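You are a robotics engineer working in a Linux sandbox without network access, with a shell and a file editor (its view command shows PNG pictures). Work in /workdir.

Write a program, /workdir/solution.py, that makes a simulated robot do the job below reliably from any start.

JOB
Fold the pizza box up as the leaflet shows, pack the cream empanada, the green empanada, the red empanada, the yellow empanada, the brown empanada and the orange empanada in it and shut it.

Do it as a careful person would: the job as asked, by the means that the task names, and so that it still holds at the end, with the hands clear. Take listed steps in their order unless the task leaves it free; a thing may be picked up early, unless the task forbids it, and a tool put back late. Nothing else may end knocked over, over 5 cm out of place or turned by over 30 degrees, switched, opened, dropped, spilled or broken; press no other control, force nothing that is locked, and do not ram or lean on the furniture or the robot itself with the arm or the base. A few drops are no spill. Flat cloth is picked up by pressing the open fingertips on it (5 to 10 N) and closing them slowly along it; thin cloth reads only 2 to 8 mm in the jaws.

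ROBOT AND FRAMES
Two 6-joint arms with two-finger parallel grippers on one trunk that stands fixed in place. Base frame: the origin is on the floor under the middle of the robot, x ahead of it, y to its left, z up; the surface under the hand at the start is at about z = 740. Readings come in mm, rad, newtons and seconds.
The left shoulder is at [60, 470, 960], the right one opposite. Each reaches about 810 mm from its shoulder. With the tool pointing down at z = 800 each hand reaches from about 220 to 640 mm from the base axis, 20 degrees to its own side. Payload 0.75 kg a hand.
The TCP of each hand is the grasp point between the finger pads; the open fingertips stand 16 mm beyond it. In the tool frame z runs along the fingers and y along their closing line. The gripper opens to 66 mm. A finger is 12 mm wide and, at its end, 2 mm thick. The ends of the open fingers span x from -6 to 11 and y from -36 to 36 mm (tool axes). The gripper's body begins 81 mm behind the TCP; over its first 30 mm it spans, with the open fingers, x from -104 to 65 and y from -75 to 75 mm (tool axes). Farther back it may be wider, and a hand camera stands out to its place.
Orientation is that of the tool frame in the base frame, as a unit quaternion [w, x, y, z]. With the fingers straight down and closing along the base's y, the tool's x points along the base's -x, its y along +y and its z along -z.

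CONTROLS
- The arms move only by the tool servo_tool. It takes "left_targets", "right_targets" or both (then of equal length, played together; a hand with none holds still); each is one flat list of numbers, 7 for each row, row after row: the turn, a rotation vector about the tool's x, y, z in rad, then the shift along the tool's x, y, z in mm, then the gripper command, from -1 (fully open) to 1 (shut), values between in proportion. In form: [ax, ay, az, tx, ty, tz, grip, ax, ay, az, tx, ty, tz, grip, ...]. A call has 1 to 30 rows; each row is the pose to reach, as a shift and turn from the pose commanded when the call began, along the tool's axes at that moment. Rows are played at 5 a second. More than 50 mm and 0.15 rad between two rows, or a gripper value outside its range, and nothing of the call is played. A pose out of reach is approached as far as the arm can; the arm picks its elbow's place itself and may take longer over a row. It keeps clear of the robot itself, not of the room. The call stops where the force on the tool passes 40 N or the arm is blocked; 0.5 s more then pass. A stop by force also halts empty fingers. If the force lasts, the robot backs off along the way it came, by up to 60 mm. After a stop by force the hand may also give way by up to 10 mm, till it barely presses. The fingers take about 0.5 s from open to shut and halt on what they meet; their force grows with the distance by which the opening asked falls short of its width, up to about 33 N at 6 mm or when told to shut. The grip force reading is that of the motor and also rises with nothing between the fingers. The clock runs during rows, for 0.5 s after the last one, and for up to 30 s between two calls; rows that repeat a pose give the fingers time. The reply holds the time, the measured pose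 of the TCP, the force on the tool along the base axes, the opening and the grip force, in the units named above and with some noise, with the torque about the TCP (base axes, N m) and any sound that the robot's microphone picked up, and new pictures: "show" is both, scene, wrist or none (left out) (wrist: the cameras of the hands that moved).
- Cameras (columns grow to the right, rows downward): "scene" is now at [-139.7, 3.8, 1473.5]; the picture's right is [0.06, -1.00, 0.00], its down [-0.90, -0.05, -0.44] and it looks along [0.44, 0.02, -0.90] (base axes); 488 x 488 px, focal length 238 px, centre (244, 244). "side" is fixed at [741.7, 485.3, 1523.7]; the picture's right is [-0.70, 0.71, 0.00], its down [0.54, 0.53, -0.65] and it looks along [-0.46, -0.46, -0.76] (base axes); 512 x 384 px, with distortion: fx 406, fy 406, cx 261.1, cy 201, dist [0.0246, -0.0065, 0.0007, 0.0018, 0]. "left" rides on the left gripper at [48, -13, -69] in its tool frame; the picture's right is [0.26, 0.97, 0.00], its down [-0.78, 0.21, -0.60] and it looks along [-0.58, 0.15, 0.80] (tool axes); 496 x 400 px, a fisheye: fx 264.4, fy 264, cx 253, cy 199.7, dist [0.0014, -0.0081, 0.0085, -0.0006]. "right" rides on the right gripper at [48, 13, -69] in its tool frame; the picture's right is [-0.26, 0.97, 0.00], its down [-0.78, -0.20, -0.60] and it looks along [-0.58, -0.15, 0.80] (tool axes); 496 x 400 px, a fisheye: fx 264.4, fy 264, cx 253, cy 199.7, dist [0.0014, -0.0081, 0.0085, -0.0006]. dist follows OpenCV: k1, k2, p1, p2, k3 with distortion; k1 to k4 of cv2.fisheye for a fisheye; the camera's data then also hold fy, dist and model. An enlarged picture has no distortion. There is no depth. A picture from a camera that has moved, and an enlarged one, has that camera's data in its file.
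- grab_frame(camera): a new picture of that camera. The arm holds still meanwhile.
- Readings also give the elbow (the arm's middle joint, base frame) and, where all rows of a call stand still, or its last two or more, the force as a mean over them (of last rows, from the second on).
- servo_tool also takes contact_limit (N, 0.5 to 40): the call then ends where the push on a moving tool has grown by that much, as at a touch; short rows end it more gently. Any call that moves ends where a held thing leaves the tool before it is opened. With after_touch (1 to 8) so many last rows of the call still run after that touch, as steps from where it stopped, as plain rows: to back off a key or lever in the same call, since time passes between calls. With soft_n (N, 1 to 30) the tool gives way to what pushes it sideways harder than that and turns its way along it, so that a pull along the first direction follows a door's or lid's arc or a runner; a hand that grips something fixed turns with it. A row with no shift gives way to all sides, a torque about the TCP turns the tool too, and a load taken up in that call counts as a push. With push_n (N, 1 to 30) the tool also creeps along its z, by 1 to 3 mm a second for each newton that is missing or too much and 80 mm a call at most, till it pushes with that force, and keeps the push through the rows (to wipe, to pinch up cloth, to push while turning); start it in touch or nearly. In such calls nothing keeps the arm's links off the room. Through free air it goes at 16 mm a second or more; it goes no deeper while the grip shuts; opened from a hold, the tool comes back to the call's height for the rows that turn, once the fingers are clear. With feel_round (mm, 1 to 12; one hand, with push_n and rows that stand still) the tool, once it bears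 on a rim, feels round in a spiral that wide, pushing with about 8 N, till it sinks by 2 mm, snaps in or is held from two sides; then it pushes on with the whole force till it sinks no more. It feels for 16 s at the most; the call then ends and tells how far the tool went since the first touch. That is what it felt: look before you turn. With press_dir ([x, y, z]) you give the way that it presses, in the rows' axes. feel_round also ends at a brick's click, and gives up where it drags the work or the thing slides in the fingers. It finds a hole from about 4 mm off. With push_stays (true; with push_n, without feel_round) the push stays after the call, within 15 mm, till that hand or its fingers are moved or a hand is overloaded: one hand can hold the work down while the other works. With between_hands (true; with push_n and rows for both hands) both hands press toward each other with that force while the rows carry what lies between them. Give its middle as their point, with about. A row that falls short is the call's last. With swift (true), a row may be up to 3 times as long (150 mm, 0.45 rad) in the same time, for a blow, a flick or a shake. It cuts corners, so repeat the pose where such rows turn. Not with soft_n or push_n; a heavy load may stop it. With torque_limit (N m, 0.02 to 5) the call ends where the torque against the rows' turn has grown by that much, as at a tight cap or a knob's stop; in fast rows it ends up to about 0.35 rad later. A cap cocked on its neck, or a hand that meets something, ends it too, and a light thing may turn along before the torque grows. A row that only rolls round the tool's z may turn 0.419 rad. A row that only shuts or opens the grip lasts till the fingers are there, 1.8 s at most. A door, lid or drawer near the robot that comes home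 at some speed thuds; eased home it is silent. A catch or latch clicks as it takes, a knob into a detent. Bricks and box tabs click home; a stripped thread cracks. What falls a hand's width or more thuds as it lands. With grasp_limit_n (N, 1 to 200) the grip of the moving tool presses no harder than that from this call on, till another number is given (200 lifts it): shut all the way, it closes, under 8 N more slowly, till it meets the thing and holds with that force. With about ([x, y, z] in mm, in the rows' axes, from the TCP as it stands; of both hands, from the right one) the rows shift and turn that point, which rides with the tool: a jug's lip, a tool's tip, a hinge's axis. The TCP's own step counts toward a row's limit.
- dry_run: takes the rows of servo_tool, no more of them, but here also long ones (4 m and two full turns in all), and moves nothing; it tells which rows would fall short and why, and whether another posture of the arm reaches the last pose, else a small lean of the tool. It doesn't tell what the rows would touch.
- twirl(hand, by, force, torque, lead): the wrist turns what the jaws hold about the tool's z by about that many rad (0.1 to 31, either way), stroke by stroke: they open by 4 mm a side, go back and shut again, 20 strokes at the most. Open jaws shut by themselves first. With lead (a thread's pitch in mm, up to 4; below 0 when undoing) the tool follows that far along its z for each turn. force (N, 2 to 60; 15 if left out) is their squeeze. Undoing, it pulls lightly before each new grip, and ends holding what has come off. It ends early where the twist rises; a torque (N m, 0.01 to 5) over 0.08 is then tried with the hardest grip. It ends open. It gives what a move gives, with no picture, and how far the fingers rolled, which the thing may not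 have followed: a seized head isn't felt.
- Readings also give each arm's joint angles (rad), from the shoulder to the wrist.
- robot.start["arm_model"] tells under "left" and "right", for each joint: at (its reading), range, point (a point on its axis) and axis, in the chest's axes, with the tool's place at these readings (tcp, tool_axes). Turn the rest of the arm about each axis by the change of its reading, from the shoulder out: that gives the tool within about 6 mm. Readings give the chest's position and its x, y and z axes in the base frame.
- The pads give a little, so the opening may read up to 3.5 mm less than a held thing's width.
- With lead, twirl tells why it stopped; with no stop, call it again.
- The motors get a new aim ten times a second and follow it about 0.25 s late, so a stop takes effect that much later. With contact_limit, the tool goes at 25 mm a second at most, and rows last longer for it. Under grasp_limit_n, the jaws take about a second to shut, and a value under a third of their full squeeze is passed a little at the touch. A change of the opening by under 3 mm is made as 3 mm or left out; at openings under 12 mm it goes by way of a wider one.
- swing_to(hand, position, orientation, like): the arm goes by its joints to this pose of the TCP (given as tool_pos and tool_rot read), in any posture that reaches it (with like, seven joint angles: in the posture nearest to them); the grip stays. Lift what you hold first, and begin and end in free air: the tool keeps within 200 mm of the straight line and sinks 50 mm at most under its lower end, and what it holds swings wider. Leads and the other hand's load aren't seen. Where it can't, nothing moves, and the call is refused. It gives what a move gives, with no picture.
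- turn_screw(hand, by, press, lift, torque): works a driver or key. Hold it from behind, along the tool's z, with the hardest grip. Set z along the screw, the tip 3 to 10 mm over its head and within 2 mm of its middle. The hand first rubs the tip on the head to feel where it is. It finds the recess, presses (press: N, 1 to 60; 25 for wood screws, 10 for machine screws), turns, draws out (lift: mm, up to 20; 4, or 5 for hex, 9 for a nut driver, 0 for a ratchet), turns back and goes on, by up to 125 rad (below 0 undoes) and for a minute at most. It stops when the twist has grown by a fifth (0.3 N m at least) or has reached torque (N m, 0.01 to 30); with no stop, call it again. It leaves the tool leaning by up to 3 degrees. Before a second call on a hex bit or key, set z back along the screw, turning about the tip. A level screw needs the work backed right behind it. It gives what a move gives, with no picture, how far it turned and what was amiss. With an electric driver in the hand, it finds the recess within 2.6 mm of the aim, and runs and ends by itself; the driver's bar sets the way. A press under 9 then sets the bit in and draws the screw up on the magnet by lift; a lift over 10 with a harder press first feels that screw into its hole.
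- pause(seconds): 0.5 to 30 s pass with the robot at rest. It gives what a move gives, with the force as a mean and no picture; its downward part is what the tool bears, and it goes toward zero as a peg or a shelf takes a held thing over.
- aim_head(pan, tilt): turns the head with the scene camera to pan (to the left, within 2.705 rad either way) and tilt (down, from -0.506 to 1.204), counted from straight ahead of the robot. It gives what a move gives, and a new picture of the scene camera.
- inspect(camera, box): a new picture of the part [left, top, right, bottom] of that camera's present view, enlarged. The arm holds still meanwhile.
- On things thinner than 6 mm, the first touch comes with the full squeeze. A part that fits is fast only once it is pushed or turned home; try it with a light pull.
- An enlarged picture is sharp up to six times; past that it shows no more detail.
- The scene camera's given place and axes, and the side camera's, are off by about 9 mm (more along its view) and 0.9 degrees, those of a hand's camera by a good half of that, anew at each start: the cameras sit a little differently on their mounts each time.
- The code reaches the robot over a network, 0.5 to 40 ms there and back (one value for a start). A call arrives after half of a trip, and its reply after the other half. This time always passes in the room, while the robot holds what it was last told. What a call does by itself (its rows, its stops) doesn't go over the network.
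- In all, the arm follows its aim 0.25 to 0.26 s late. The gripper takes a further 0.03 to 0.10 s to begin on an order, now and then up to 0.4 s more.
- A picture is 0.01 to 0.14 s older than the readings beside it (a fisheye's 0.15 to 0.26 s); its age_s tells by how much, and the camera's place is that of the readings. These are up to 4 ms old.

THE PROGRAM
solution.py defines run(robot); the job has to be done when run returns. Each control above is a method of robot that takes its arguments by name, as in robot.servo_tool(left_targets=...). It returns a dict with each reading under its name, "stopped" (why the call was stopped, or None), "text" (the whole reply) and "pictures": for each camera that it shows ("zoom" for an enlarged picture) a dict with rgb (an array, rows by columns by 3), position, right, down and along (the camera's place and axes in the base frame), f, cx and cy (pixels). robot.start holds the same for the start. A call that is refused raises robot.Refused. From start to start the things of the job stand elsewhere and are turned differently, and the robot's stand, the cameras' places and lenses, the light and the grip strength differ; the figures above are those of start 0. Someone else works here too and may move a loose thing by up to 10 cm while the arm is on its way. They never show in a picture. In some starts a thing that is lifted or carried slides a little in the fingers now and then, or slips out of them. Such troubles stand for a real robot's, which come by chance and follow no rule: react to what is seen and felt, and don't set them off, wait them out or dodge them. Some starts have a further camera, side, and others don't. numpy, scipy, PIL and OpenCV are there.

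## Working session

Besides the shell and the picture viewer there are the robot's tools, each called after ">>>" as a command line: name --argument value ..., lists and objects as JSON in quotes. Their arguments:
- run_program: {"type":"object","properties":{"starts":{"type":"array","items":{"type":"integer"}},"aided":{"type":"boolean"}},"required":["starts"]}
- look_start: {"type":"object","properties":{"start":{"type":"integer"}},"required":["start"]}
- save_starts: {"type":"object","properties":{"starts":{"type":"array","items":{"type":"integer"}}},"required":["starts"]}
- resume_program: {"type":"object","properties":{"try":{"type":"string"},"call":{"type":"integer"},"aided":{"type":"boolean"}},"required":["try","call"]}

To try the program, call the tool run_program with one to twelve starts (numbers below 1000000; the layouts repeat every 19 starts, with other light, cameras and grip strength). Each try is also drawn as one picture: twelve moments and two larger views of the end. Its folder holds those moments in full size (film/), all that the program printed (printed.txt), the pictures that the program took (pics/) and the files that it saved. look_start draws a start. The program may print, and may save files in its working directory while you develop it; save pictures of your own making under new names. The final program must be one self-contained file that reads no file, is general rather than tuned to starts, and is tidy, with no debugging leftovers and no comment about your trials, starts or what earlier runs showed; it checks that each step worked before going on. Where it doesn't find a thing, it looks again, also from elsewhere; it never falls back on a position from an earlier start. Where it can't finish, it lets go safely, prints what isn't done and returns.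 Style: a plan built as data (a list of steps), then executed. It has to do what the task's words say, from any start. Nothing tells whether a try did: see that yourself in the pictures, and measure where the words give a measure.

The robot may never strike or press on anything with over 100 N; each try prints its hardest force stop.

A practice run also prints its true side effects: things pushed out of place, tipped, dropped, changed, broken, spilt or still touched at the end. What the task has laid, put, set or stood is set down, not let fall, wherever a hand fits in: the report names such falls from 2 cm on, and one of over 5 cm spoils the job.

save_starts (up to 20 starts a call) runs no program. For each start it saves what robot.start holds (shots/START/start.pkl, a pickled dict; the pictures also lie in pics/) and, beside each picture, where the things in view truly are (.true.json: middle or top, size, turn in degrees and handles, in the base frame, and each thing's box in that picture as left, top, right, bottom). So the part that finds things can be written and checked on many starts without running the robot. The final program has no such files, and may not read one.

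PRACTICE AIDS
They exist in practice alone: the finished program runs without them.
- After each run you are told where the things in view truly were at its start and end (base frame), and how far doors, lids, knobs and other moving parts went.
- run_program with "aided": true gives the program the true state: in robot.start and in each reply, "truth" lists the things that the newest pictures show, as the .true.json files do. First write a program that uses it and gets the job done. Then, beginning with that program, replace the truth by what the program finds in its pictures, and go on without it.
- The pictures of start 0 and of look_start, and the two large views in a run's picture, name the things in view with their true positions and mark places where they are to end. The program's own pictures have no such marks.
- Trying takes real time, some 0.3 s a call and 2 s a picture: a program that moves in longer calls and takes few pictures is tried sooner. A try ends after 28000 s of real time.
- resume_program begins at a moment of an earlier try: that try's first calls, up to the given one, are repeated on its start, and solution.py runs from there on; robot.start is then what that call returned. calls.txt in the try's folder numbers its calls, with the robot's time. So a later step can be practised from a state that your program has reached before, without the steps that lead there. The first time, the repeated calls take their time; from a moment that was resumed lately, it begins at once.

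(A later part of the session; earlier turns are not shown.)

```bash
cd /workdir && cat src/d_fold.py
```

```text
# ---------------------------------------------------------------- raising a flap that lies on the table

# name: place on the crease, way out, width
FLAPS = {'far side': ((101.4, 0), 0, 47.6), 'near side': ((-101.4, 0), 180, 47.6), 'far wing': ((97, -295), 0, 40),
         'near wing': ((-97, -295), 180, 40), 'flap': ((0, -358), -90, 40), 'inner': ((0, 154.7), 90, 52.6),
         'front': ((0, 106.6), 90, 54.8)}


class Flap:
    """Folds with one hand: one fingertip holds the card down inside the crease, the other works on the flap's edge."""

    HOOK = -29

    def __init__(self, box, name):
        self.box, self.arm, self.name = box, box.rig.right, name
        self.place, self.way, self.width = FLAPS[name]
        self.edge = self.place + self.width * rz(self.way)[:2, 0]
        R, t = panel_frames(box.angles)[PANELS[name][0]]
        self.raised, self.tall = (R @ vec(*self.place, 0) + t)[2], 35 * (name == 'front')
        self.site, self.home, self.drift, self.level, self.broken, choices = self.at_crease(), None, None, -2.6, False, []
        for self.inner, self.cant in itertools.product((1, -1), (9, -9, 20, -20)):
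            leans = (0, *range(-8, self.HOOK - 1, -7), 0) * bool(self.raised > 5)
            ease, posture = self.arm.ease([self.pose(0, lean, 46) for lean in (*leans, *range(-3, 47, 7))])
            choices.append((min(ease, .35) + .01 * ease - .003 * abs(self.cant), self.inner, self.cant, posture))
        ease, self.inner, self.cant, self.posture = max(choices, key=first)
        if ease < -.1:
            raise Stuck(f'the {name} is out of reach')

    def at_crease(self):
        return self.box.site_for(self.arm).sub((*self.place, 0), self.way)

    def attitude(self, lean):
        """The tool is canted and skewed a little so that the lowest corner of the outer finger leads."""
        return ry(-lean) @ rz(-9 * np.sign(self.cant)) @ rx(self.cant) @ rz(90 * self.inner) @ DOWN

    def pose(self, inside, lean, w, press=0, pull=0, moment=0, jaw=None, z=0):
        return self.site.pose((-inside, 0, z + 5 * abs(sind(self.cant))), self.attitude(lean), w, self.inner,
                              (-pull, 0, -press), (0, -moment, 0), jaw)

    def sight(self):
        """Returns the angle at which the flap's edge stands."""
        self.box.sight(self.arm, self.place, rz(self.way) @ self.attitude(0), self.posture, 170 + self.raised / 2)
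        R, t = panel_frames({**self.box.angles, 'back': 0, 'lid': 0})['top' if self.tall else self.name]
        out, _, rise = (R @ vec(*self.edge, -CARD / 2) + t - vec(*self.place, -CARD / 2)) @ rz(self.way)
        self.site, self.width = self.at_crease(), np.hypot(out, rise)
        self.home = self.site.origin if self.home is None else self.home
        return bearing((out, rise))

    def hover(self, inside, z):
        self.arm.go(self.pose(inside, 0, OPEN, z=z + self.raised + self.tall), free=True)
        if not self.box.look(self.arm, (3, 3, 2, .7, .7, .5), .36):
            raise Stuck('the box is not where it was')
        self.site = self.at_crease()

    def settle(self, pose):
        """Takes the place where the inner fingertip has come to rest as the place that this pose meant."""
        shift = self.arm.now().tip(self.inner) - pose.tip(self.inner)
        self.site.origin, self.arm.goal = self.site.origin + shift, pose.moved(shift)

    def land(self, inside, lean):
        self.arm.go(self.pose(inside, lean, OPEN, z=7), free=True)
        self.arm.stick = .5
        self.press_down(inside, lean, OPEN)

    def press_down(self, inside, lean, w):
        for z in range(0, -18, -3):
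            self.arm.go(self.pose(inside, lean, w, 13, z=z), step=5)
            if self.arm.force()[2] > 8:
                break
        self.settle(self.pose(inside, lean, w, 13))

    def lean(self):
        across = (self.arm.now().R[:, 1] * -self.inner) @ self.site.tilt @ self.site.axes
        return bearing(across[::2]) - bearing((self.attitude(0)[:, 1] * -self.inner)[::2])

    def rehearse(self, inside):
        """Rolls the hand on its pressed inner fingertip till the outer one bears on the table.

        That tells how the reading drifts per degree of roll, and the lean at which both fingertips touch."""
        arm, leans, places = self.arm, [], []
        self.land(inside, 24)
        for lean in (21, 14, 7, 3, -1, -4, -7, -10):
            arm.go(self.pose(inside, lean, OPEN, 22), turn_step=3.5, rows=2)
            if lean > 0:
                leans, places = leans + [self.lean()], places + [arm.now().tip(self.inner)]
                self.settle(arm.goal)
                continue
            self.drift, upright = np.polyfit(leans, places, 1)
            lifted = (arm.now().tip(self.inner) - upright - self.drift * self.lean())[2]
            if lifted > 1.2:
                self.level = self.lean() + np.degrees(lifted / OPEN)
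                break

    def stroke(self, angle):
        """Pinches the flap's edge and rolls the hand inward, so that the edge is carried up on the pad."""
        arm, n = self.arm, self.width
        rise = n * sind(angle)
        inside = np.sqrt(59 ** 2 - rise ** 2) - n * cosd(angle)

        def span(roll):
            return inside * cosd(roll) + np.sqrt(max(n * n - (rise + inside * sind(roll)) ** 2, 1)) - 2 * sind(roll)
        self.hover(inside, 25 + rise)
        if self.drift is None:
            self.rehearse(inside)
            self.site.origin = self.site.origin + self.drift * (self.level - 3)
        else:
            self.land(inside, 0)
        level = self.level
        arm.go(self.pose(inside, level, OPEN, 14), self.pose(inside, level + .3, span(0) + 4, 24, 3), rows=2)
        level += np.clip(self.level + .2 - self.lean(), -1, 1)
        arm.go(self.pose(inside, level + .3, span(0) - 1, 24, 4, jaw=span(0) - 3), rows=3)
        arm.goal = self.pose(inside, level + .3, arm.now().w, 24, 4, jaw=span(0) - 3)
        base = self.site.origin + (arm.now().tip(self.inner) - arm.goal.tip(self.inner)) * (1, 1, 0)
        caught = slack = asked = arm.now().w - span(0)
        press, pull, done = 24, 4, .3
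        self.log = 'L%.1f d%.0f l%.1f w%.1f g%.0f' % (self.level, inside, self.lean() - self.level, caught, arm.grip())  # DEV

        def rolled(roll):
            self.site.origin = base + self.drift * roll
            return self.pose(inside, level + roll, span(roll) + slack, press, pull, min(.6, roll / 20), span(roll) + asked - squeeze)
        stages = (((3, 7), (6.5, 7), (9, 11), (13, 11), (18, 11), (24, 9), (30, 7), (36, 6), (42, 5)) if angle < 6 and not self.broken else
                  ((4, 6), (10, 7), (17, 7), (24, 6), (30, 5), (36, 5), (42, 5)))
        for roll, squeeze in stages:
            force = (arm.force() - arm.rub() + arm.rub(rolled(done), rolled(roll))) @ self.site.axes
            press += np.clip(30 - force[2], -8, 8 if done < 5 else 3)
            pull += np.clip(10 - force[0], -5, 4 if done < 5 else 2)
            stopped = arm.go(*map(rolled, np.linspace(done + .3, roll, 5 if roll == 9 else 3)), jaw_step=70)
            slack = arm.now().w - span(roll)
            self.log += ' |%.0f w%.0f g%.0f F%.0f,%.0f' % (roll, slack - caught, arm.grip(), *(arm.force() @ self.site.axes)[::2])  # DEV
            if stopped or slack < caught - max(inside + 4, 15) or (arm.grip() < 3 and roll < 20):
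                break
            if arm.grip() < (18 if squeeze > 9 else 6 if roll < 20 else 0):
                asked = min(asked, slack)
            done = roll
        self.broken = done >= 24 and not self.broken
        self.let_go(inside)

    def hook(self, angle, end):
        """Gets the outer finger under a flap of the raised lid, and bends it by pressing the lid down to the table."""
        self.hover(8, 20 + self.width * sind(angle))
        Q, hinge, base = rx(-np.degrees(31 / (BACK[1] - self.place[1]))), BACK, self.box.site_for(self.arm)
        flat, self.site = self.site, Site(base.world(hinge + Q @ (vec(*self.place, 0) - hinge)), base.axes @ Q @ rz(self.way), base.tilt)
        self.arm.go(*(self.pose(6, self.HOOK, OPEN, z=z) for z in (self.raised + 20 + self.width * sind(angle), 8)), step=14, free=True)
        self.arm.go(self.pose(14, self.HOOK, 50), rows=3)
        self.log = 'hook w%.0f g%.0f ' % (self.arm.now().w, self.arm.grip())  # DEV
        self.site, self.arm.stick = flat, .5
        self.arm.go(self.pose(14, self.HOOK / 2, 46, 3, moment=.4, z=16), self.pose(14, 2, 42, 8, moment=.4), turn_step=3.5)
        self.log += 'w%.0f g%.0f F%.0f,%.0f ' % (self.arm.now().w, self.arm.grip(), *(self.arm.force() @ self.site.axes)[::2])  # DEV
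        self.press_down(14, 2, 42)
        self.press_over(14, 46, min(end, 150))
        self.let_go(14)

    def flatten(self, angle, end):
        """Closes the jaws over a flap that stands high enough to slide up the pad."""
        n = self.width
        inside = 60 - n * cosd(angle) - angle / 15
        flat = end > 170 and inside > n + 4.5
        inside = min(n + 7 if flat else 38, inside)
        self.hover(inside, 16 + n * sind(angle))
        self.land(inside, 0)
        self.log = ''  # DEV
        self.press_over(inside, angle, min(end, 155 if flat else 165), flat)
        self.let_go(inside)

    def press_over(self, inside, angle, end, flat=False):
        """Closes the jaws and leans in, so that the outer pad lays the flap over; flat presses it right down."""
        arm, n, base, way = self.arm, self.width, self.site.origin, []
        drift = np.zeros(3) if self.drift is None else self.drift
        for fold in np.linspace(angle, end, 21):
            lean = np.clip(fold - 45, 0, 42) if self.tall else np.clip((fold - 65) * .8, 0, 40)
            lean = max(lean, min(.6 * (fold - angle), 1.3 * (46 - angle), 20))
            self.site.origin = base + drift * lean
            on_edge = n * sind(fold - lean) > inside * sind(lean) and fold - lean < 90
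            w = inside * cosd(lean) + n * cosd(fold - lean) if on_edge else 0
            w = min(max(w, inside * sind(fold) / sind(fold - lean) * (fold - lean > 45)), OPEN)
            way.append(self.pose(inside, lean, w - 3 * (fold < 80), 22, 8))
        stopped = arm.go(*way)
        self.log += 'flatten to %.0f d%.0f w%.0f/%.0f g%.0f F%.0f,%.0f' % (end, inside, arm.now().w, arm.goal.w, arm.grip(), *(arm.force() @ self.site.axes)[::2])  # DEV
        for lean in (25, 15, 5) if flat and (not stopped or 'held thing' in stopped) else ():
            self.site.origin = base + drift * lean
            arm.go(self.pose(inside, lean, 21, 24, 3))

    def let_go(self, inside):
        """Opens the jaws, slides the blank back to where it lay at first and lifts the hand."""
        arm, lean = self.arm, self.lean()
        self.settle(self.pose(inside, lean, arm.now().w, 11, jaw=arm.goal.jaw))
        arm.stick, lean = 1, max(lean, 25) if arm.now().w < 30 else lean
        way = [self.pose(inside, lean, min(OPEN, arm.now().w + 15), 11), self.pose(inside, 10, OPEN, 11)]
        self.site.origin = vec(*self.home[:2], self.site.origin[2]) + 3 * self.site.axes[:, 0]
        arm.go(*way, self.pose(inside, 6, OPEN, 11, -4), self.pose(inside, 0, OPEN, z=3),
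               self.pose(inside, 0, OPEN, z=self.width + 15 + self.raised + self.tall), step=18, jaw_step=7, turn_step=7, free=True)


def fold(box, name, wanted, end):
    """Bends a flap over as far as the end angle, again and again till it stays at the wanted one."""
    flap = Flap(box, name)
    angle = flap.sight()
    for _ in range(10):
        if angle > wanted:
            return
        box.doubts[name] = (max(box.angles[name] - 20, 0), min(box.angles[name] + (44 if angle < 24 and flap.raised < 30 else 76), 115))
        if name == 'front':
            box.doubts.update(top=(0, 24), inner=(40, 110))
        if angle < 24 and flap.raised > 30:
            flap.hook(angle, end)
        elif angle < 24:
            flap.stroke(angle)
        else:
            flap.flatten(angle, end)
        before, angle = angle, flap.sight()
        log(name, flap.log, '=> %.0f' % angle)  # DEV
        if before > wanted - 8:
            end += 8
        if angle < min(before + 2, 24):
            flap.drift = None
    if angle <= wanted:
        raise Stuck(f'the {name} does not stay up')


# ---------------------------------------------------------------- turning an ear in

class Ear:
    """One fingertip holds the floor down beside the side wall; the other sweeps the ear round its upright crease.

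    The sweep and the way back are given as the direction from the one fingertip to the other, and the opening."""

    ANCHOR = vec(85, 65, 0)
    SWEEP = ((30, 66), (50, 66), (70, 66), (85, 60), (100, 50), (110, 39), (120, 28), (126, 18), (130, 9))
    BACK = ((115, 35), (85, 66))

    def __init__(self, box, name):
        self.box, self.arm, self.name, self.side = box, box.rig.right, name, PANELS[name][0]
        self.mirror = vec(1 if 'far' in name else -1, 1 if 'front' in name else -1, 1)
        self.anchor, self.site, choices = self.ANCHOR * self.mirror, box.site_for(self.arm), []
        for self.inner in (1, -1):
            ease, posture = self.arm.ease([self.pose(*to) for to in self.SWEEP])
            facing = self.attitude(30)[:, 0] @ (self.mirror * Y)
            choices.append((min(ease, .3) + .1 * facing, self.inner, posture))
        _, self.inner, self.posture = max(choices, key=first)

    def attitude(self, way, lean=7):
        return rz(bearing(rz(way)[:, 0] * self.mirror)) @ ry(-lean) @ rz(90 * self.inner) @ DOWN

    def pose(self, way, w, press=0, z=0):
        return self.site.pose(self.anchor + Z * z, self.attitude(way), w, self.inner, (0, 0, -press))

    def sight(self):
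        self.site = self.box.sight(self.arm, self.anchor[:2], self.attitude(60, 0), self.posture)
        return self.box.angles[self.name]

    def path(self, angle):
        return self.SWEEP[0 if angle < 15 else 1 if angle < 35 else 2:]

    def sweep(self, angle):
        arm, way = self.arm, self.path(angle)
        arm.go(self.pose(*way[0], z=70), free=True)
        if not self.box.look(arm):
            raise Stuck('the box is not where it was')
        self.site = self.box.site_for(arm)
        self.box.doubts[self.name] = (max(angle - 20, 0), 116)
        self.box.doubt(self.side, 8, 8)
        arm.go(self.pose(*way[0], z=7), free=True)
        for z in range(0, -15, -3):
            arm.go(self.pose(*way[0], 12, z), step=5)
            if arm.force()[2] > 8:
                break
        shift = arm.now().tip(self.inner) - self.pose(*way[0]).tip(self.inner)
        self.site.origin = self.site.origin + shift
        arm.goal = self.pose(*way[0], 12)
        arm.go(*(self.pose(*to, 21) for to in way), jaw_step=4.5, turn_step=4.5)
        self.log = 'land %s w%.0f g%.0f F%s' % (shift @ self.site.axes, arm.now().w, arm.grip(), np.round(arm.force() @ self.site.axes))  # DEV
        arm.go(*(self.pose(*to, 15) for to in self.BACK), *(self.pose(*self.BACK[-1], z=z) for z in (4, 80)), jaw_step=8, free=True)


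class Tuck(Ear):
    """Folds a turned-in ear flat against its wall; the holding fingertip stands beyond the ear's end."""

    ANCHOR = vec(39, 86, 0)
    SWEEP = [(bearing(v), norm(v)) for v in (vec(62.4 - (39.5 + a / 27) * sind(a), 17.1 + (39.5 + a / 27) * cosd(a))
                                             for a in range(40, 180, 15))]
    BACK = SWEEP[8:1:-2]

    def path(self, angle):
        return self.SWEEP


def turn_in(box, method, name, wanted):
    ear = method(box, name)
    angle = ear.sight()
    for _ in range(3):
        if angle > wanted:
            return
        ear.sweep(angle)
        angle = ear.sight()
        log(name, ear.log, '=> %.0f' % angle)  # DEV
    if angle <= wanted:
        raise Stuck(f'the {name} does not stay in')
```

```bash
cd /workdir && cat src/b_see.py
```

```text
# ---------------------------------------------------------------- the blank: origin on its floor, y toward the front wall

# name: parent, a point of the crease, the way out from the crease, outline
PANELS = {
    'floor': (None, None, None, [(-101.4, -106.6), (101.4, -106.6), (101.4, 106.6), (-101.4, 106.6)]),
    'front': ('floor', (0, 106.6), 90, [(102, 106.6), (102, 154.7), (-102, 154.7), (-102, 106.6)]),
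    'top': ('front', (0, 154.7), 90, [(99, 154.7), (99, 161.4), (-99, 161.4), (-99, 154.7)]),
    'inner': ('top', (0, 161.4), 90, [(99, 161.4), (96.5, 207.3), (-96.5, 207.3), (-99, 161.4)]),
    'back': ('floor', (0, -106.6), -90, [(102, -106.6), (102, -155), (-102, -155), (-102, -106.6)]),
    'lid': ('back', (0, -155), -90, [(97, -155), (97, -358), (-97, -358), (-97, -155)]),
    'flap': ('lid', (0, -358), -90, [(92.5, -358), (81, -398), (-81, -398), (-92.5, -358)]),
}
for _side, _e in (('far', 1), ('near', -1)):
    for _name, _parent, _point, _way, _outline in (
            ('side', 'floor', (101.4, 0), 90 - 90 * _e, [(101.4, 103.1), (149, 103.1), (149, -103.1), (101.4, -103.1)]),
            ('front ear', _side + ' side', (0, 103.1), 90, [(105, 103.1), (105, 163), (138, 163), (148, 142), (148, 103.1)]),
            ('back ear', _side + ' side', (0, -103.1), -90, [(105, -103.1), (105, -158), (138, -158), (148, -139), (148, -103.1)]),
            ('wing', 'lid', (97, 0), 90 - 90 * _e, [(97, -161), (114, -171), (137, -204), (137, -337), (97, -351)])):
        PANELS[f'{_side} {_name}'] = (_parent, (_point[0] * _e, _point[1]), _way, [(x * _e, y) for x, y in _outline])


def panel_frames(angles):
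    """The turn and shift that take each panel from the flat blank to its folded place."""
    frames = {'floor': (np.eye(3), np.zeros(3))}
    for name, (parent, point, way, _) in PANELS.items():
        if parent:
            (R, t), Q, p = frames[parent], turn(rz(way) @ -Y, angles.get(name, 0)), vec(*point, -CARD / 2)
            frames[name] = (R @ Q, R @ (p - Q @ p) + t)
    return frames


def lineage(name):
    return [name] + lineage(PANELS[name][0]) if name else []


def blank_pieces():
    """The creases, cut edges and slots in short pieces: the panel of each, the one across it, its middle and its run."""
    lines = [('floor', 'floor', (37.5 * e, 100), (74.5 * e, 100)) for e in (1, -1)]
    for name, (parent, _, _, outline) in PANELS.items():
        if parent:
            lines.append((parent, name, outline[-1], outline[0]))
            for a, b in zip(outline, outline[1:]):
                middle = (vec(*a) + b) / 2
                if not any(p == name and abs((middle - q) @ rz(way)[:2, 0]) < .1 for p, q, way, _ in PANELS.values()):
                    lines.append((name, name, a, b))
    pieces = []
    for owner, other, a, b in lines:
        a, b = vec(*a, -CARD / 2), vec(*b, -CARD / 2)
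        n = int(round(norm(b - a) / 12))
        pieces += [(owner, other, a + (b - a) * (i + .5) / n, (b - a) / n) for i in range(n)]
    return (np.array(column) for column in zip(*pieces))


OWNERS, OTHERS, MIDDLES, RUNS = blank_pieces()


def folded_pieces(frames):
    R, t = (np.array([frames[name][k] for name in OWNERS]) for k in (0, 1))
    return np.einsum('nij,nj->ni', R, MIDDLES) + t, np.einsum('nij,nj->ni', R, RUNS)


def hidden(points, eye, frames):
    """Which of the pieces lie behind another panel."""
    result = np.zeros(len(points), bool)
    for name, (R, t) in frames.items():
        a, e = ((p - t) @ R + Z * CARD / 2 for p in (points, eye))
        k = a[:, 2] / (a[:, 2] - e[2] + 1e-9)
        outline = np.array(PANELS[name][3])
        run, to = np.roll(outline, -1, 0) - outline, (a + (e - a) * k[:, None])[:, None, :2] - outline
        side = run[:, 0] * to[..., 1] - run[:, 1] * to[..., 0]
        result |= (k * norm(e - a) > 2) & (k < 1) & ((side > 0).all(1) | (side < 0).all(1)) & (OWNERS != name) & (OTHERS != name)
    return result


# ---------------------------------------------------------------- pictures

WAYS = 16


def blurred(image, width):
    return cv2.GaussianBlur(image, (0, 0), width)


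def disc(size):
    return cv2.getStructuringElement(cv2.MORPH_ELLIPSE, (size, size))


class View:
    """A picture whose camera's given place is put right by a turn and a shift."""

    def __init__(self, picture, shift=np.zeros(3), Q=np.eye(3)):
        self.camera, self.rgb = picture, np.ascontiguousarray(picture['rgb'])
        self.R = Q @ Rotation.from_matrix(np.array([picture[k] for k in ('right', 'down', 'along')]).T).as_matrix()
        self.p = Q @ picture['position'] + shift
        self.log = np.log(self.rgb.astype(np.float32) + 16)

    def pixels(self, points):
        camera = self.camera
        x, y, z = np.moveaxis((points - self.p) @ self.R, -1, 0)
        if camera.get('model') == 'fisheye':
            r = np.hypot(x, y) + 1e-9
            t = np.arctan2(r, z)
            k = t * np.polyval([*camera['dist'][::-1], 1], np.minimum(t * t, 2)) / r
        else:
            k = 1 / np.maximum(z, 1)
        return np.stack([camera['cx'] + camera['f'] * x * k, camera['cy'] + camera.get('fy', camera['f']) * y * k], -1) - .5

    def sample(self, image, points):
        """What the image shows at these points of the room."""
        return cv2.remap(image, self.pixels(points).astype(np.float32), None, cv2.INTER_LINEAR)

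    def lit(self):
        """Where the picture is not covered by the black robot."""
        light = blurred(self.rgb.max(2), 1)
        return cv2.morphologyEx((light > .42 * np.percentile(light, 70)).astype(np.float32), cv2.MORPH_CLOSE, disc(9))

    def tones(self):
        """How much lighter, redder and yellower than the table each pixel is."""
        tones = self.log @ np.array([(1 / 3, 1 / 3, 1 / 3), (1, -1, 0), (.5, .5, -1)], np.float32).T
        return tones - np.median(tones[(tones[..., 2] > np.percentile(tones[..., 2], 90) / 2) & (self.lit > 0)], 0)

    def lines(self):
        """How much each pixel looks like an edge or a crease: by tolerance (1, 2, 4, 8 and 16 pixels) and direction."""
        grey, tint = self.log.mean(2), self.log[..., 0] - self.log[..., 2]
        steps = [np.gradient(blurred(image, width) - blurred(image, 3.5)) for image, width in ((grey * 3.5, .9), (tint * 4, 1.3))]
        dips = [[np.gradient(g) for g in np.gradient(blurred(grey, width) * width ** 2 * gain)] for width, gain in ((1.1, 7), (2.6, 3))]
        responses, (v, u) = [], np.mgrid[-12:13, -12:13]
        for way in np.arange(WAYS) * 180 / WAYS:
            s, c = cosd(way), -sind(way)
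            kernel = np.exp(-(u * s - v * c) ** 2 / 60 - (u * c + v * s) ** 2 / .5)
            across = [s * dv + c * du for dv, du in steps] + [s * s * h[0][0] + 2 * s * c * h[0][1] + c * c * h[1][1] for h in dips]
            a, b, fine, wide = (cv2.filter2D(image.astype(np.float32), -1, kernel / kernel.sum()) for image in across)
            responses.append(np.maximum(np.abs(a) + np.abs(b), np.maximum(fine, wide)) ** 2)
        maps = [np.array(responses) / (blurred(cv2.dilate(np.max(responses, 0), disc(9)), 2) + .045 ** 2)]
        for size in (3, 3, 5, 9, 17):
            maps.append([blurred(cv2.dilate(np.minimum(image, 1), disc(size)), size / 5) for image in maps[-1]])
        return np.maximum(np.array(maps[1:]), .3 * (1 - self.lit))


def mount_error(view, pose):
    """How far the hand camera sits from its given place (tool axes), from the outline of the fingertips."""
    corners = np.array([(14.8, 9.5, -4), (10.5, .3, 15.6), (.3, 0, 16), (-3.5, 0, -4)]) + Y * pose.w / 2
    edges = np.array([np.linspace(a, b, 8)[1:-1] for a, b in zip(corners, corners[1:])])
    edges = pose.p + np.concatenate([edges, edges * (1, -1, 1)]) @ pose.R.T
    at = view.pixels(edges)
    out = (at[:, -1] - at[:, 0])[:, ::-1] * (1, -1)
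    within = np.repeat(view.pixels(pose.p + np.array([(6, e * (pose.w / 2 + 1), 6) for e in (1, -1)]) @ pose.R.T), 3, 0)
    out *= (np.sign(((at.mean(1) - within) * out).sum(1)) / norm(out))[:, None]
    best = np.zeros(3)
    for span, count, blur in ((20, 33, 2), (2.5, 21, .8)):
        grey = cv2.GaussianBlur(view.rgb.mean(2).astype(np.float32), (0, 0), blur)
        shifts = best + np.stack(np.meshgrid(*[np.linspace(-span, span, count)] * 3), -1).reshape(-1, 3)
        at = view.pixels(edges - (shifts @ pose.R.T)[:, None, None])
        inside, outside = (map_coordinates(grey, np.moveaxis(at + e * blur * out[:, None], -1, 0)[::-1], order=1) for e in (-1, 1))
        scores = np.sqrt(np.maximum(outside - inside, 0) / np.percentile(grey, 65)).mean(2)
        best, worst_edge = shifts[scores.mean(1).argmax()], scores[scores.mean(1).argmax()].min()
    return best, worst_edge


class Sketch:
    """The lines of the blank that one camera would see, were the blank at c with the axes B."""

    def __init__(self, view, c, B, angles, without=()):
        frames, eye = panel_frames(angles), (view.p - c) @ B
        middle, run = folded_pieces(frames)
        at, ahead = (view.pixels(c + p @ B.T) for p in (middle, middle + run))
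        wanted = np.isin(OWNERS, [name for name in PANELS if not set(lineage(name)) & set(without)])
        self.seen = wanted & ~hidden(middle, eye, frames) & ((at > 4) & (at < vec(*view.lit.shape[::-1]) - 5)).all(1)
        self.view, self.c, self.B, self.angles, self.middle = view, c, B, angles, middle[self.seen]
        self.points, at, along = c + self.middle @ B.T, at[self.seen], (ahead - at)[self.seen]
        self.way = np.round(bearing(along.T) / 180 * WAYS).astype(int) % WAYS
        self.normal = along[:, ::-1] * (-1, 1) / norm(along)[:, None]
        self.scale = np.maximum(view.camera['f'] / norm(self.middle - eye), .7)
        to = at[:, None] - at
        alike = (np.abs(self.normal @ self.normal.T) > .95) * np.exp(-((to * self.normal).sum(2) / self.scale / 4) ** 2)
        crowd = (alike * np.maximum(1 - np.abs((to * along).sum(2)) / norm(along) ** 2, 0)).sum(0)
        self.weight = np.minimum(norm(along) / self.scale / 12, 1) / crowd

    def read(self, at, tolerance):
        level = np.clip(np.round(np.log2(tolerance * self.scale)).astype(int), 0, 4)
        u, v = np.moveaxis(np.clip(np.round(at).astype(int), 0, np.array(self.view.lit.shape[::-1]) - 1), -1, 0)
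        return self.view.lines[level, self.way, v, u]

    def merit(self):
        return self.weight @ (self.read(self.view.pixels(self.points), 1.2) - .33)

    def match(self):
        weight = self.weight * self.view.sample(self.view.lit, self.points[None])[0]
        return weight @ self.read(self.view.pixels(self.points), 1.2) / (weight.sum() + 3)

    def align(self, pivot, loose, sigma, spent, tries, tolerances):
        """Draws the most promising of the tried changes to the picture's lines; returns the one that ends best."""
        bends = np.array([(folded_pieces(panel_frames({**self.angles, name: self.angles.get(name, 0) + 1}))[0][self.seen]
                           - self.middle) @ self.B.T for name in loose]).reshape(len(loose), *self.points.shape)

        def pixels(changes):
            Q = Rotation.from_rotvec(changes[:, 3:6], degrees=True).as_matrix()
            return self.view.pixels((self.points - pivot + np.tensordot(changes[:, 6:], bends, 1)) @ Q.transpose(0, 2, 1)
                                    + pivot + changes[:, None, :3])

        def merit(changes, tolerance):
            return self.read(pixels(changes), tolerance) @ self.weight - .4 * (((changes + spent) / sigma) ** 2).sum(1)
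        J = ((pixels(np.eye(len(sigma))) - self.view.pixels(self.points)) * self.normal).sum(2) / self.scale
        tries = tries[np.argsort(-np.concatenate([merit(part, tolerances[0]) for part in np.array_split(tries, 8)]))[:40]]
        for tolerance in np.repeat(tolerances, 3):
            at = pixels(tries)
            low, middle, high = (self.read(at + self.normal * (e * tolerance * self.scale)[:, None], tolerance) ** 2 for e in (-1.3, 0, 1.3))
            weight = self.weight * (low + middle + high) / (low + middle + high + .3) / (tolerance ** 2 + 2)
            H = (J * weight[:, None]) @ J.T + np.diag(sigma ** -2.)
            pull = (weight * 1.6 * tolerance * (high - low) / (low + middle + high + .01)) @ J.T - (tries + spent) / sigma ** 2
            tries = tries + np.linalg.solve(H, pull[..., None])[..., 0]
        return tries[merit(tries, tolerances[-1]).argmax()]


def fit_blank(view, c, B, angles, pivot, spread, loose, without=(), count=1200):
    """Moves and folds the model till it matches the picture.

    spread is the doubt in the pose (three shifts, three turns about the pivot), loose that in single creases."""
    sigma = vec(*spread, *loose.values())
    spent, tries = 0 * sigma, np.random.default_rng(0).normal(size=(count, len(sigma))) * sigma
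    for tolerances in ((10, 5, 2.5, 1.2)[spread[0] < 8:], (2.5, 1.2)):
        change = Sketch(view, c, B, angles, without).align(pivot, loose, sigma, spent, tries, tolerances)
        spent, tries, Q = spent + change, tries[:16] / np.maximum(sigma, 4), expr(np.radians(change[3:6]))
        c, B = pivot + Q @ (c - pivot) + change[:3], Q @ B
        angles = {**angles, **{name: angles.get(name, 0) + more for name, more in zip(loose, change[6:])}}
    return Sketch(view, c, B, angles, without)


def grid(xs, ys, z):
    return np.stack(np.meshgrid(xs, ys, [z], indexing='ij'), -1)[:, :, 0].astype(float)


COLOURS = {'cream': (.21, -.09, -.09), 'green': (-.2, -.25, .21), 'red': (-.33, .57, .05),
           'yellow': (.02, -.06, .43), 'brown': (-.36, .19, .19), 'orange': (-.2, .25, .56)}


def spot(view, colour, near, within):
    """The best half moon of this colour about a place: how well it fits, its middle and the way of its straight edge."""
    span = np.arange(-within - 48, within + 49, 2)
    places = grid(near[0] + span, near[1] + span, TABLE + 10)
    alike = np.exp(-(((view.sample(view.tones, places) - COLOURS[colour]) * (.35, 1, 1)) ** 2).sum(2) / .035).astype(np.float32)
    best = (-1, near, 0)
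    for way in range(0, 360, 5):
        u, v, _ = np.moveaxis(grid(*[np.arange(-48, 49, 2)] * 2, 0) @ rz(way), -1, 0)
        depth = np.minimum(v + 20.5, 38.5 - np.hypot(u, v + 17))
        inside, ring = np.clip(depth, 0, 2), np.clip(4 - np.abs(depth + 4), 0, 2)
        scores = cv2.matchTemplate(alike, (inside / inside.sum() - ring / ring.sum()).astype(np.float32), cv2.TM_CCORR)
        if scores.max() > best[0]:
            best = (scores.max(), places[24:, 24:][np.unravel_index(scores.argmax(), scores.shape)], way)
    return best


class Table:
    """A map of the bare table top."""

    CORNER, CELL, NEAR_STRIP = vec(0, -1200), 5, 290

    def __init__(self, view, known):
        places = grid(np.arange(0, 1000, self.CELL), np.arange(-1200, 700, self.CELL), TABLE)
        tones, on_card = view.sample(blurred(view.tones, .7) + 9, places), norm(places - known) < 90
        light, red, yellow = np.moveaxis(tones - np.median(tones[on_card], 0), -1, 0)
        wood = (light > -.3) & (np.abs(red - .3 * yellow + .04) < .1) & (np.abs(yellow) < .2)
        parts = cv2.connectedComponents(cv2.morphologyEx(cv2.medianBlur(wood.astype(np.uint8), 5), cv2.MORPH_OPEN, disc(21)))[1]
        bare = (cv2.dilate((parts == np.bincount(parts[on_card]).argmax()).astype(np.uint8), disc(5)) > 0) & (wood | (parts > 0))
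        self.maps = [self.CELL * (distance_transform_edt(part) - distance_transform_edt(~part))
                     for part in (bare, bare | (places[..., 0] < self.NEAR_STRIP))]

    def room(self, points, overhang=False):
        """How far these points are from other things and from the table's edges, but for the near one if they may overhang."""
        return map_coordinates(self.maps[overhang], np.moveaxis((points[..., :2] - self.CORNER) / self.CELL, -1, 0), order=1, mode='nearest')
```

```bash
cd /workdir && cat src/c_box.py src/g_plan.py
```

```text
# ---------------------------------------------------------------- the box as it is known

FRONT, MIDDLE, BACK = vec(0, 106.6, 0), vec(0, -90, 0), vec(0, -106.6, -CARD / 2)


class Head:
    """The scene camera, kept on the work."""

    def __init__(self, rig):
        self.rig, self.Q, self.shift = rig, np.eye(3), np.zeros(3)
        rig.call('aim_head', pan=-.3, tilt=.9)
        self.whole()

    def whole(self):
        self.picture = self.rig.call('grab_frame', camera='scene')['pictures']['scene']
        return View(self.picture, self.shift, self.Q)

    def zoom(self, place, radius):
        view = View(self.picture, self.shift, self.Q)
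        half = radius * self.picture['f'] / ((place - view.p) @ view.R[:, 2])
        at = np.clip(view.pixels(place), half, len(view.rgb) - half)
        reply = self.rig.call('inspect', camera='scene', box=[int(v) for v in (*at - half, *at + half)])
        return View(reply['pictures']['zoom'], self.shift, self.Q)

    def correct(self, sketch, site):
        """Puts the camera's place right, given where the blank that it saw truly lies."""
        Q = site.axes @ sketch.B.T
        self.Q, self.shift = Q @ self.Q, Q @ (self.shift - sketch.c) + site.origin


class Box:
    """Where the blank lies and how its creases stand. doubts holds the range of each crease that has to be measured anew."""

    def __init__(self, rig):
        self.rig, self.head, self.table = rig, Head(rig), None
        self.site, self.angles, self.doubts = Site(vec(400, -280, TABLE + CARD)), dict.fromkeys(PANELS, 0), {}
        self.empanadas, self.vacant = {}, []

    def site_for(self, arm):
        return Site(self.site.origin + arm.error[:3], self.site.axes, expr(arm.error[3:]))

    def fit(self, view, c, B, pivot, spread, count=1200):
        unknown = [name for name, (low, high) in self.doubts.items() if high - low > 24]
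        loose = {name: 2.5 for name, angle in self.angles.items() if angle > 5 and name not in unknown}
        return fit_blank(view, c, B, self.angles, pivot, spread, loose, unknown, count)

    def track(self, at=MIDDLE, radius=340, spread=(14, 14, .5, .2, .2, 3.5)):
        """Follows the box with the scene camera; returns the sketch that fits, if one does."""
        place = self.site.world(at)
        sketch = self.fit(self.head.zoom(place, radius), self.site.origin, self.site.axes, place, spread, 2400)
        if sketch.match() < .48:
            return None
        self.site = Site(vec(*sketch.c[:2], TABLE + CARD), rz(bearing(sketch.B[:, 0])))
        return sketch

    def search(self):
        """Takes the hands out of the way and looks for the box all over the table."""
        for arm in self.rig.arms:
            arm.park()
        place = self.site.world(MIDDLE)
        sketch = self.table and self.track()
        for radius in (520, 420, 640):
            if not sketch:
                view = self.head.zoom(place, radius)
                best = max((self.fit(view, place - rz(yaw) @ MIDDLE, rz(yaw), place, (90, 130, .1, .05, .05, 5), 6000)
                            for yaw in range(-60, 61, 12)), key=Sketch.merit)
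                self.site = Site(best.c, best.B)
                sketch = self.track() if self.table else self.track(spread=(8, 8, 12, .7, .7, 2))
        if not sketch:
            raise Stuck('the box is not to be seen')
        self.measure(sketch, keep_doubts=True)
        return sketch

    def look(self, arm, spread=(5, 5, 3, 1.3, 1.3, 1), least=.42):
        """Learns from this hand's camera how far its reading is off; returns the sketch that fits, if one does."""
        view, tip, error = arm.view(), arm.now().tip(), arm.likely_error()
        tilt, spread = expr(error[3:]), spread if arm.errors else (16, 16, 8, 3, 3, 3.5)
        sketch = self.fit(view, tip + tilt @ (self.site.origin + error[:3] - tip), tilt @ self.site.axes, tip, spread, 200 * spread[0])
        if sketch.match() < least:
            return None
        origin = tip - self.site.axes @ ((tip - sketch.c) @ sketch.B)
        arm.note_error(np.r_[origin - self.site.origin, logr(sketch.B @ self.site.axes.T)])
        return sketch

    def measure(self, *sketches, keep_doubts=False):
        """Gives each doubtful crease the angle that fits these pictures best."""
        found, names = {}, [name for name in PANELS if name in self.doubts]
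        for i, name in enumerate(names):
            tried = np.arange(self.doubts[name][0], self.doubts[name][1] + 1, 2)
            merits = [sum(Sketch(k.view, k.c, k.B, {**k.angles, **found, name: angle}, names[i + 1:]).merit() for k in sketches)
                      for angle in tried]
            weights = np.exp(np.array(merits) - max(merits)) * (np.abs(tried - tried[np.argmax(merits)]) < 7)
            found[name] = np.average(tried, weights=weights)
        self.angles.update(found)
        self.doubts = self.doubts if keep_doubts else {}
        self.rig.overhead = TABLE + max(150, self.outline()[:, 2].max() + 75)

    def doubt(self, name, down, up):
        self.doubts[name] = (self.angles[name] - down, self.angles[name] + up)

    def outline(self):
        return folded_pieces(panel_frames(self.angles))[0][::4]

    def sight(self, arm, at, R, posture=None, high=170):
        """Finds the box from above a place on it, with the tool turned as it will work there; returns that hand's site."""
        for back, higher in ((50, 0), (60, 10), (100, 40)):
            place = vec(*at, high + higher) + R[:, 0] * (1, 1, 0) * back
            arm.travel(self.site_for(arm).pose(place, R, OPEN), posture)
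            far = self.track(vec(0, np.clip(at[1], -240, 30), 0), 240)
            near = self.look(arm, (8, 8, 4, 1.5, 1.5, 1.5), .42 if far else .54)
            if near:
                self.measure(*filter(None, (far, near)))
                return self.site_for(arm)
            if not far:
                break
        raise Stuck('the box is not where it was')


def survey(box):
    """Finds the flat blank, sets the scene camera right by it and by the right hand's view of it, and maps the table."""
    arm, sketch = box.rig.right, box.search()
    ray = sketch.c - sketch.view.p
    box.site.origin = sketch.c + ray * (TABLE + CARD - sketch.c[2]) / ray[2]
    box.head.correct(sketch, box.site)
    box.sight(arm, MIDDLE[:2], DOWN)
    shift = arm.errors.pop()[1] * (1, 1, 0, 0, 0, 0)
    box.site.origin, box.head.shift = box.site.origin + shift[:3], box.head.shift + shift[:3]
    arm.note_error(arm.error - shift)
    arm.park()
    box.table = Table(box.head.whole(), box.site.origin)


# ---------------------------------------------------------------- sliding the box to where a step has room and reach

# Places on the blank: to which the right fingertips must get, where the left ones work, and into which the work shoves the card.
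# stretch is what each mm of the left arm's stretching counts.
Need = collections.namedtuple('Need', 'right left clear stretch', defaults=[(), (), .04])


def placed(places, points):
    """Where these points of the blank lie for each of its places (x, y, turn)."""
    (x, y, yaw), (u, v) = places.T[..., None], np.array(points, float).T[:2]
    return np.stack([x + u * cosd(yaw) - v * sind(yaw), y + u * sind(yaw) + v * cosd(yaw)], -1)


def strain(box, places, need, spare=0):
    """How badly each place suits the hands, in mm of room or reach that are lacking."""
    tips = placed(places, need.right)
    reach = norm(tips - box.rig.right.points[0][:2])
    lacks = [4 - box.table.room(tips), 16 - box.table.room(tips, True), 226 - tips[..., 0], reach - 565, 225 - reach]
    lacks += [-box.table.room(placed(places, need.clear), True)] if need.clear else []
    total = sum(np.maximum(lack.max(1) + spare, 0) for lack in lacks)
    if need.left:
        tips = placed(places, need.left)
        reach = norm(tips - box.rig.left.points[0][:2]).max(1)
        total += (np.maximum(spare - box.table.room(tips, True).min(1), 0) + np.maximum(reach - 640, 0) * need.stretch
                  + np.maximum(np.abs(places[:, 2]) - 12 + spare / 2, 0))
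    return total


def crowding(box, places, spare=0):
    """How far, in each place, the box would run into other things or hang over the table's edge."""
    lacks = [3 - box.table.room(placed(places, box.outline()), True), 50 - box.table.room(placed(places, [(0, 0), (0, -200)]))]
    return sum(np.maximum(lack.max(1) + spare, 0) for lack in lacks)


def drag(box, to):
    """Presses on the card and slides it, unturned, till its origin is at this place."""
    arm = box.rig.right
    shoulder = arm.points[0][:2]

    def awkward(at):
        ends = box.site.world(at)[:2] + [(0, 0), to - box.site.origin[:2]]
        return np.abs(norm(ends - shoulder) - 390).max() + 3 * max(290 - ends[:, 0].min(), 0)
    start = min((vec(u, v, 0) for u in (0, -35, 35) for v in (-50, 0, 30)), key=awkward)
    site = box.sight(arm, start[:2], DOWN)
    end = start + box.site.local(vec(*to, TABLE + CARD))
    arm.go(site.pose(start + Z * 20, DOWN, 10), free=True)
    down = Z * site.local(arm.touch(site.pose(start + Z * 8, DOWN, 10)).tip())[2]
    force = unit(end - start) * 5 - Z * 14
    arm.go(*(site.pose(at + down, DOWN, 10, force=force) for at in (start, end)), site.pose(end + down, DOWN, 10),
           site.pose(end + Z * 20, DOWN, 10), step=12)
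    arm.go(site.pose(end + Z * 150, DOWN, 10), free=True)
    if not box.track():
        box.search()


def swivel(box, wall, yaw):
    """Pinches a standing side wall and turns the box about the middle of its floor."""
    arm, (place, way, _) = box.rig.right, FLAPS[wall]

    def pose(site, roll, up, w, by=0):
        angle = box.angles[wall]
        return site.sub((0, 0, 0), by).sub((place[0], -30, 0), way).pose(
            (up * cosd(angle), 0, up * sind(angle)), ry(87 - angle) @ rz(roll) @ DOWN, w, jaw=0 if w == CARD else w)
    turns = np.linspace(0, yaw - bearing(box.site.axes[:, 0]), 7)
    (_, posture), roll = max(((arm.ease([pose(box.site, roll, 20, CARD, by) for by in turns]), roll) for roll in (90, -90)),
                             key=lambda choice: choice[0][0])
    site = box.sight(arm, (place[0] - 20 * cosd(way), -30), rz(way + roll) @ DOWN, posture)
    arm.go(pose(site, roll, 70, 36), pose(site, roll, 22, 30), free=True)
    arm.go(pose(site, roll, 22, CARD), rows=4)
    arm.go(*(pose(site, roll, 22, CARD, by) for by in turns), turn_step=3)
    arm.go(*(pose(site, roll, up, 30, turns[-1]) for up in (22, 70)), rows=3, free=True)
    box.site = box.site.sub((0, 0, 0), turns[-1])
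    arm.go(Pose(box.site.world((0, 0, 170)), arm.goal.R, OPEN), free=True)
    if not box.track():
        box.search()


def arrange(box, needs):
    """Brings the box to where the first of these needs is met, and as many as may be of those that follow."""
    walls = [name for name in ('far side', 'near side') if box.angles[name] > 55]
    spots = grid(np.arange(260, 580, 8), np.arange(-540, -30, 8), 0).reshape(-1, 3)
    for _ in range(7):
        here = vec(*box.site.origin[:2], bearing(box.site.axes[:, 0]))
        places = np.concatenate([spots + Z * yaw for yaw in (here[2], *(range(-24, 25, 4) if walls else ()))])
        way = norm((places - here)[:, :2]) / 400 + .6 * (places[:, 2] != here[2]) + np.abs(places[:, 2]) / 40
        later = sum(np.minimum(strain(box, places, need, 8), 30) * .04 * .7 ** i for i, need in enumerate(needs[1:4]))
        goal = places[(strain(box, places, needs[0], 10) + crowding(box, places, 8) + way + later).argmin()]
        both = np.array([here, goal])
        now, then = strain(box, both, needs[0]) + crowding(box, both)
        if now < then + 2 or (norm(goal - here) < 9 and goal[2] == here[2]):
            return
        if abs(goal[2] - here[2]) > 3:
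            def trouble(wall):
                need = Need([(FLAPS[wall][0][0] * 1.45, -30)])
                return norm((spots - here)[:, :2]) / 4 + sum(strain(box, spots + Z * yaw, need) + crowding(box, spots + Z * yaw)
                                                             for yaw in np.linspace(here[2], goal[2], 3))
            wall = min(walls, key=lambda name: trouble(name).min())
            goal[:2] = spots[trouble(wall).argmin(), :2]
            if norm((goal - here)[:2]) < 16:
                swivel(box, wall, goal[2])
                continue
        drag(box, goal[:2])
    raise Stuck('the box could not be slid into reach')


# ---------------------------------------------------------------- the plan

Step = collections.namedtuple('Step', 'name need act arguments', defaults=[()])

FAR_SIDE, NEAR_SIDE = (Need([(e * 155, v) for v in (-20, 20)], (), [(-e * u, v) for u, v in ((150, 160), (160, -200), (160, -340))]) for e in (1, -1))
FAR_WING, NEAR_WING = (Need([(e * 192, v) for v in (-315, -275)], (), [(-e * 128, v) for v in (100, -100, -350)]) for e in (1, -1))
AT_FRONT = [(-45, 135), (-10, 115)]

PLAN = [
    Step('find the blank', None, survey),
    Step('raise the far side', FAR_SIDE, fold, ('far side', 72, 152)),
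    Step('raise the near side', NEAR_SIDE, fold, ('near side', 72, 152)),
    Step('turn the near front ear in', Need([(-148, 65)]), turn_in, (Ear, 'near front ear', 62)),
    Step('turn the near back ear in', Need([(-148, -65)]), turn_in, (Ear, 'near back ear', 56)),
    Step('turn the far back ear in', Need([(148, -65)]), turn_in, (Ear, 'far back ear', 56)),
    Step('turn the far front ear in', Need([(148, 65)]), turn_in, (Ear, 'far front ear', 62)),
    Step('crease the inner wall', Need([(-50, 214), (0, 214)]), fold, ('inner', 58, 135)),
    Step('raise the front wall', Need([(-50, 170), (0, 170)]), fold, ('front', 44, 105)),
    Step('roll the front wall over', Need([(130, 70), (-70, 0)], AT_FRONT), roll_over),
    Step('tuck the far back ear in', Need([(135, -86), (-50, -86)]), turn_in, (Tuck, 'far back ear', 86)),
    Step('tuck the near back ear in', Need([(-110, -86), (70, -86)]), turn_in, (Tuck, 'near back ear', 86)),
    Step('bend the back wall up', Need([(-60, -140), (70, -140)], AT_FRONT + [(-45, 60)]), tip_tray),
    Step('fold the far wing in', FAR_WING, fold, ('far wing', 87, 180)),
    Step('fold the near wing in', NEAR_WING, fold, ('near wing', 87, 180)),
    Step('fold the flap in', Need([(-60, -405), (70, -405)], (), [(-100, 135), (100, 135)]), fold, ('flap', 46, 112)),
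    Step('raise the back wall', Need([(-60, -370), (70, -370)], AT_FRONT), raise_back),
    Step('slide the box to the sheet', Need([(-90, -60), (-90, 60), (70, -60), (-60, -370), (70, -370)], AT_FRONT + [(0, -44)], (), .25), Box.search),
    *(Step(f'pack the {colour} empanada', None, pack, (colour,)) for colour in COLOURS),
    Step('shut the lid', None, shut),
]
TRIES = 4


def run(robot):
    rig = Rig(robot)
    box = Box(rig)
    for number, step in enumerate(PLAN):
        for attempt in range(TRIES):
            try:
                begin(box, step, attempt)  # DEV
                if attempt and box.table:
                    box.search()
                    box.table = Table(box.head.whole(), box.site.origin) if step.need else box.table
                if step.need:
                    arrange(box, [later.need for later in PLAN[number:] if later.need])
                step.act(box, *step.arguments)
                break
            except (Stuck, robot.Refused) as trouble:
                reason = trouble
                log('TROUBLE', trouble)  # DEV
                for arm in rig.arms[::-1]:
                    arm.withdraw()
        else:
            print(f'Stopped, because {reason}. Not done: ' + '; '.join(step.name for step in PLAN[number:]) + '.')
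            break
    for arm in rig.arms:
        arm.park()
    finish(box)  # DEV
```

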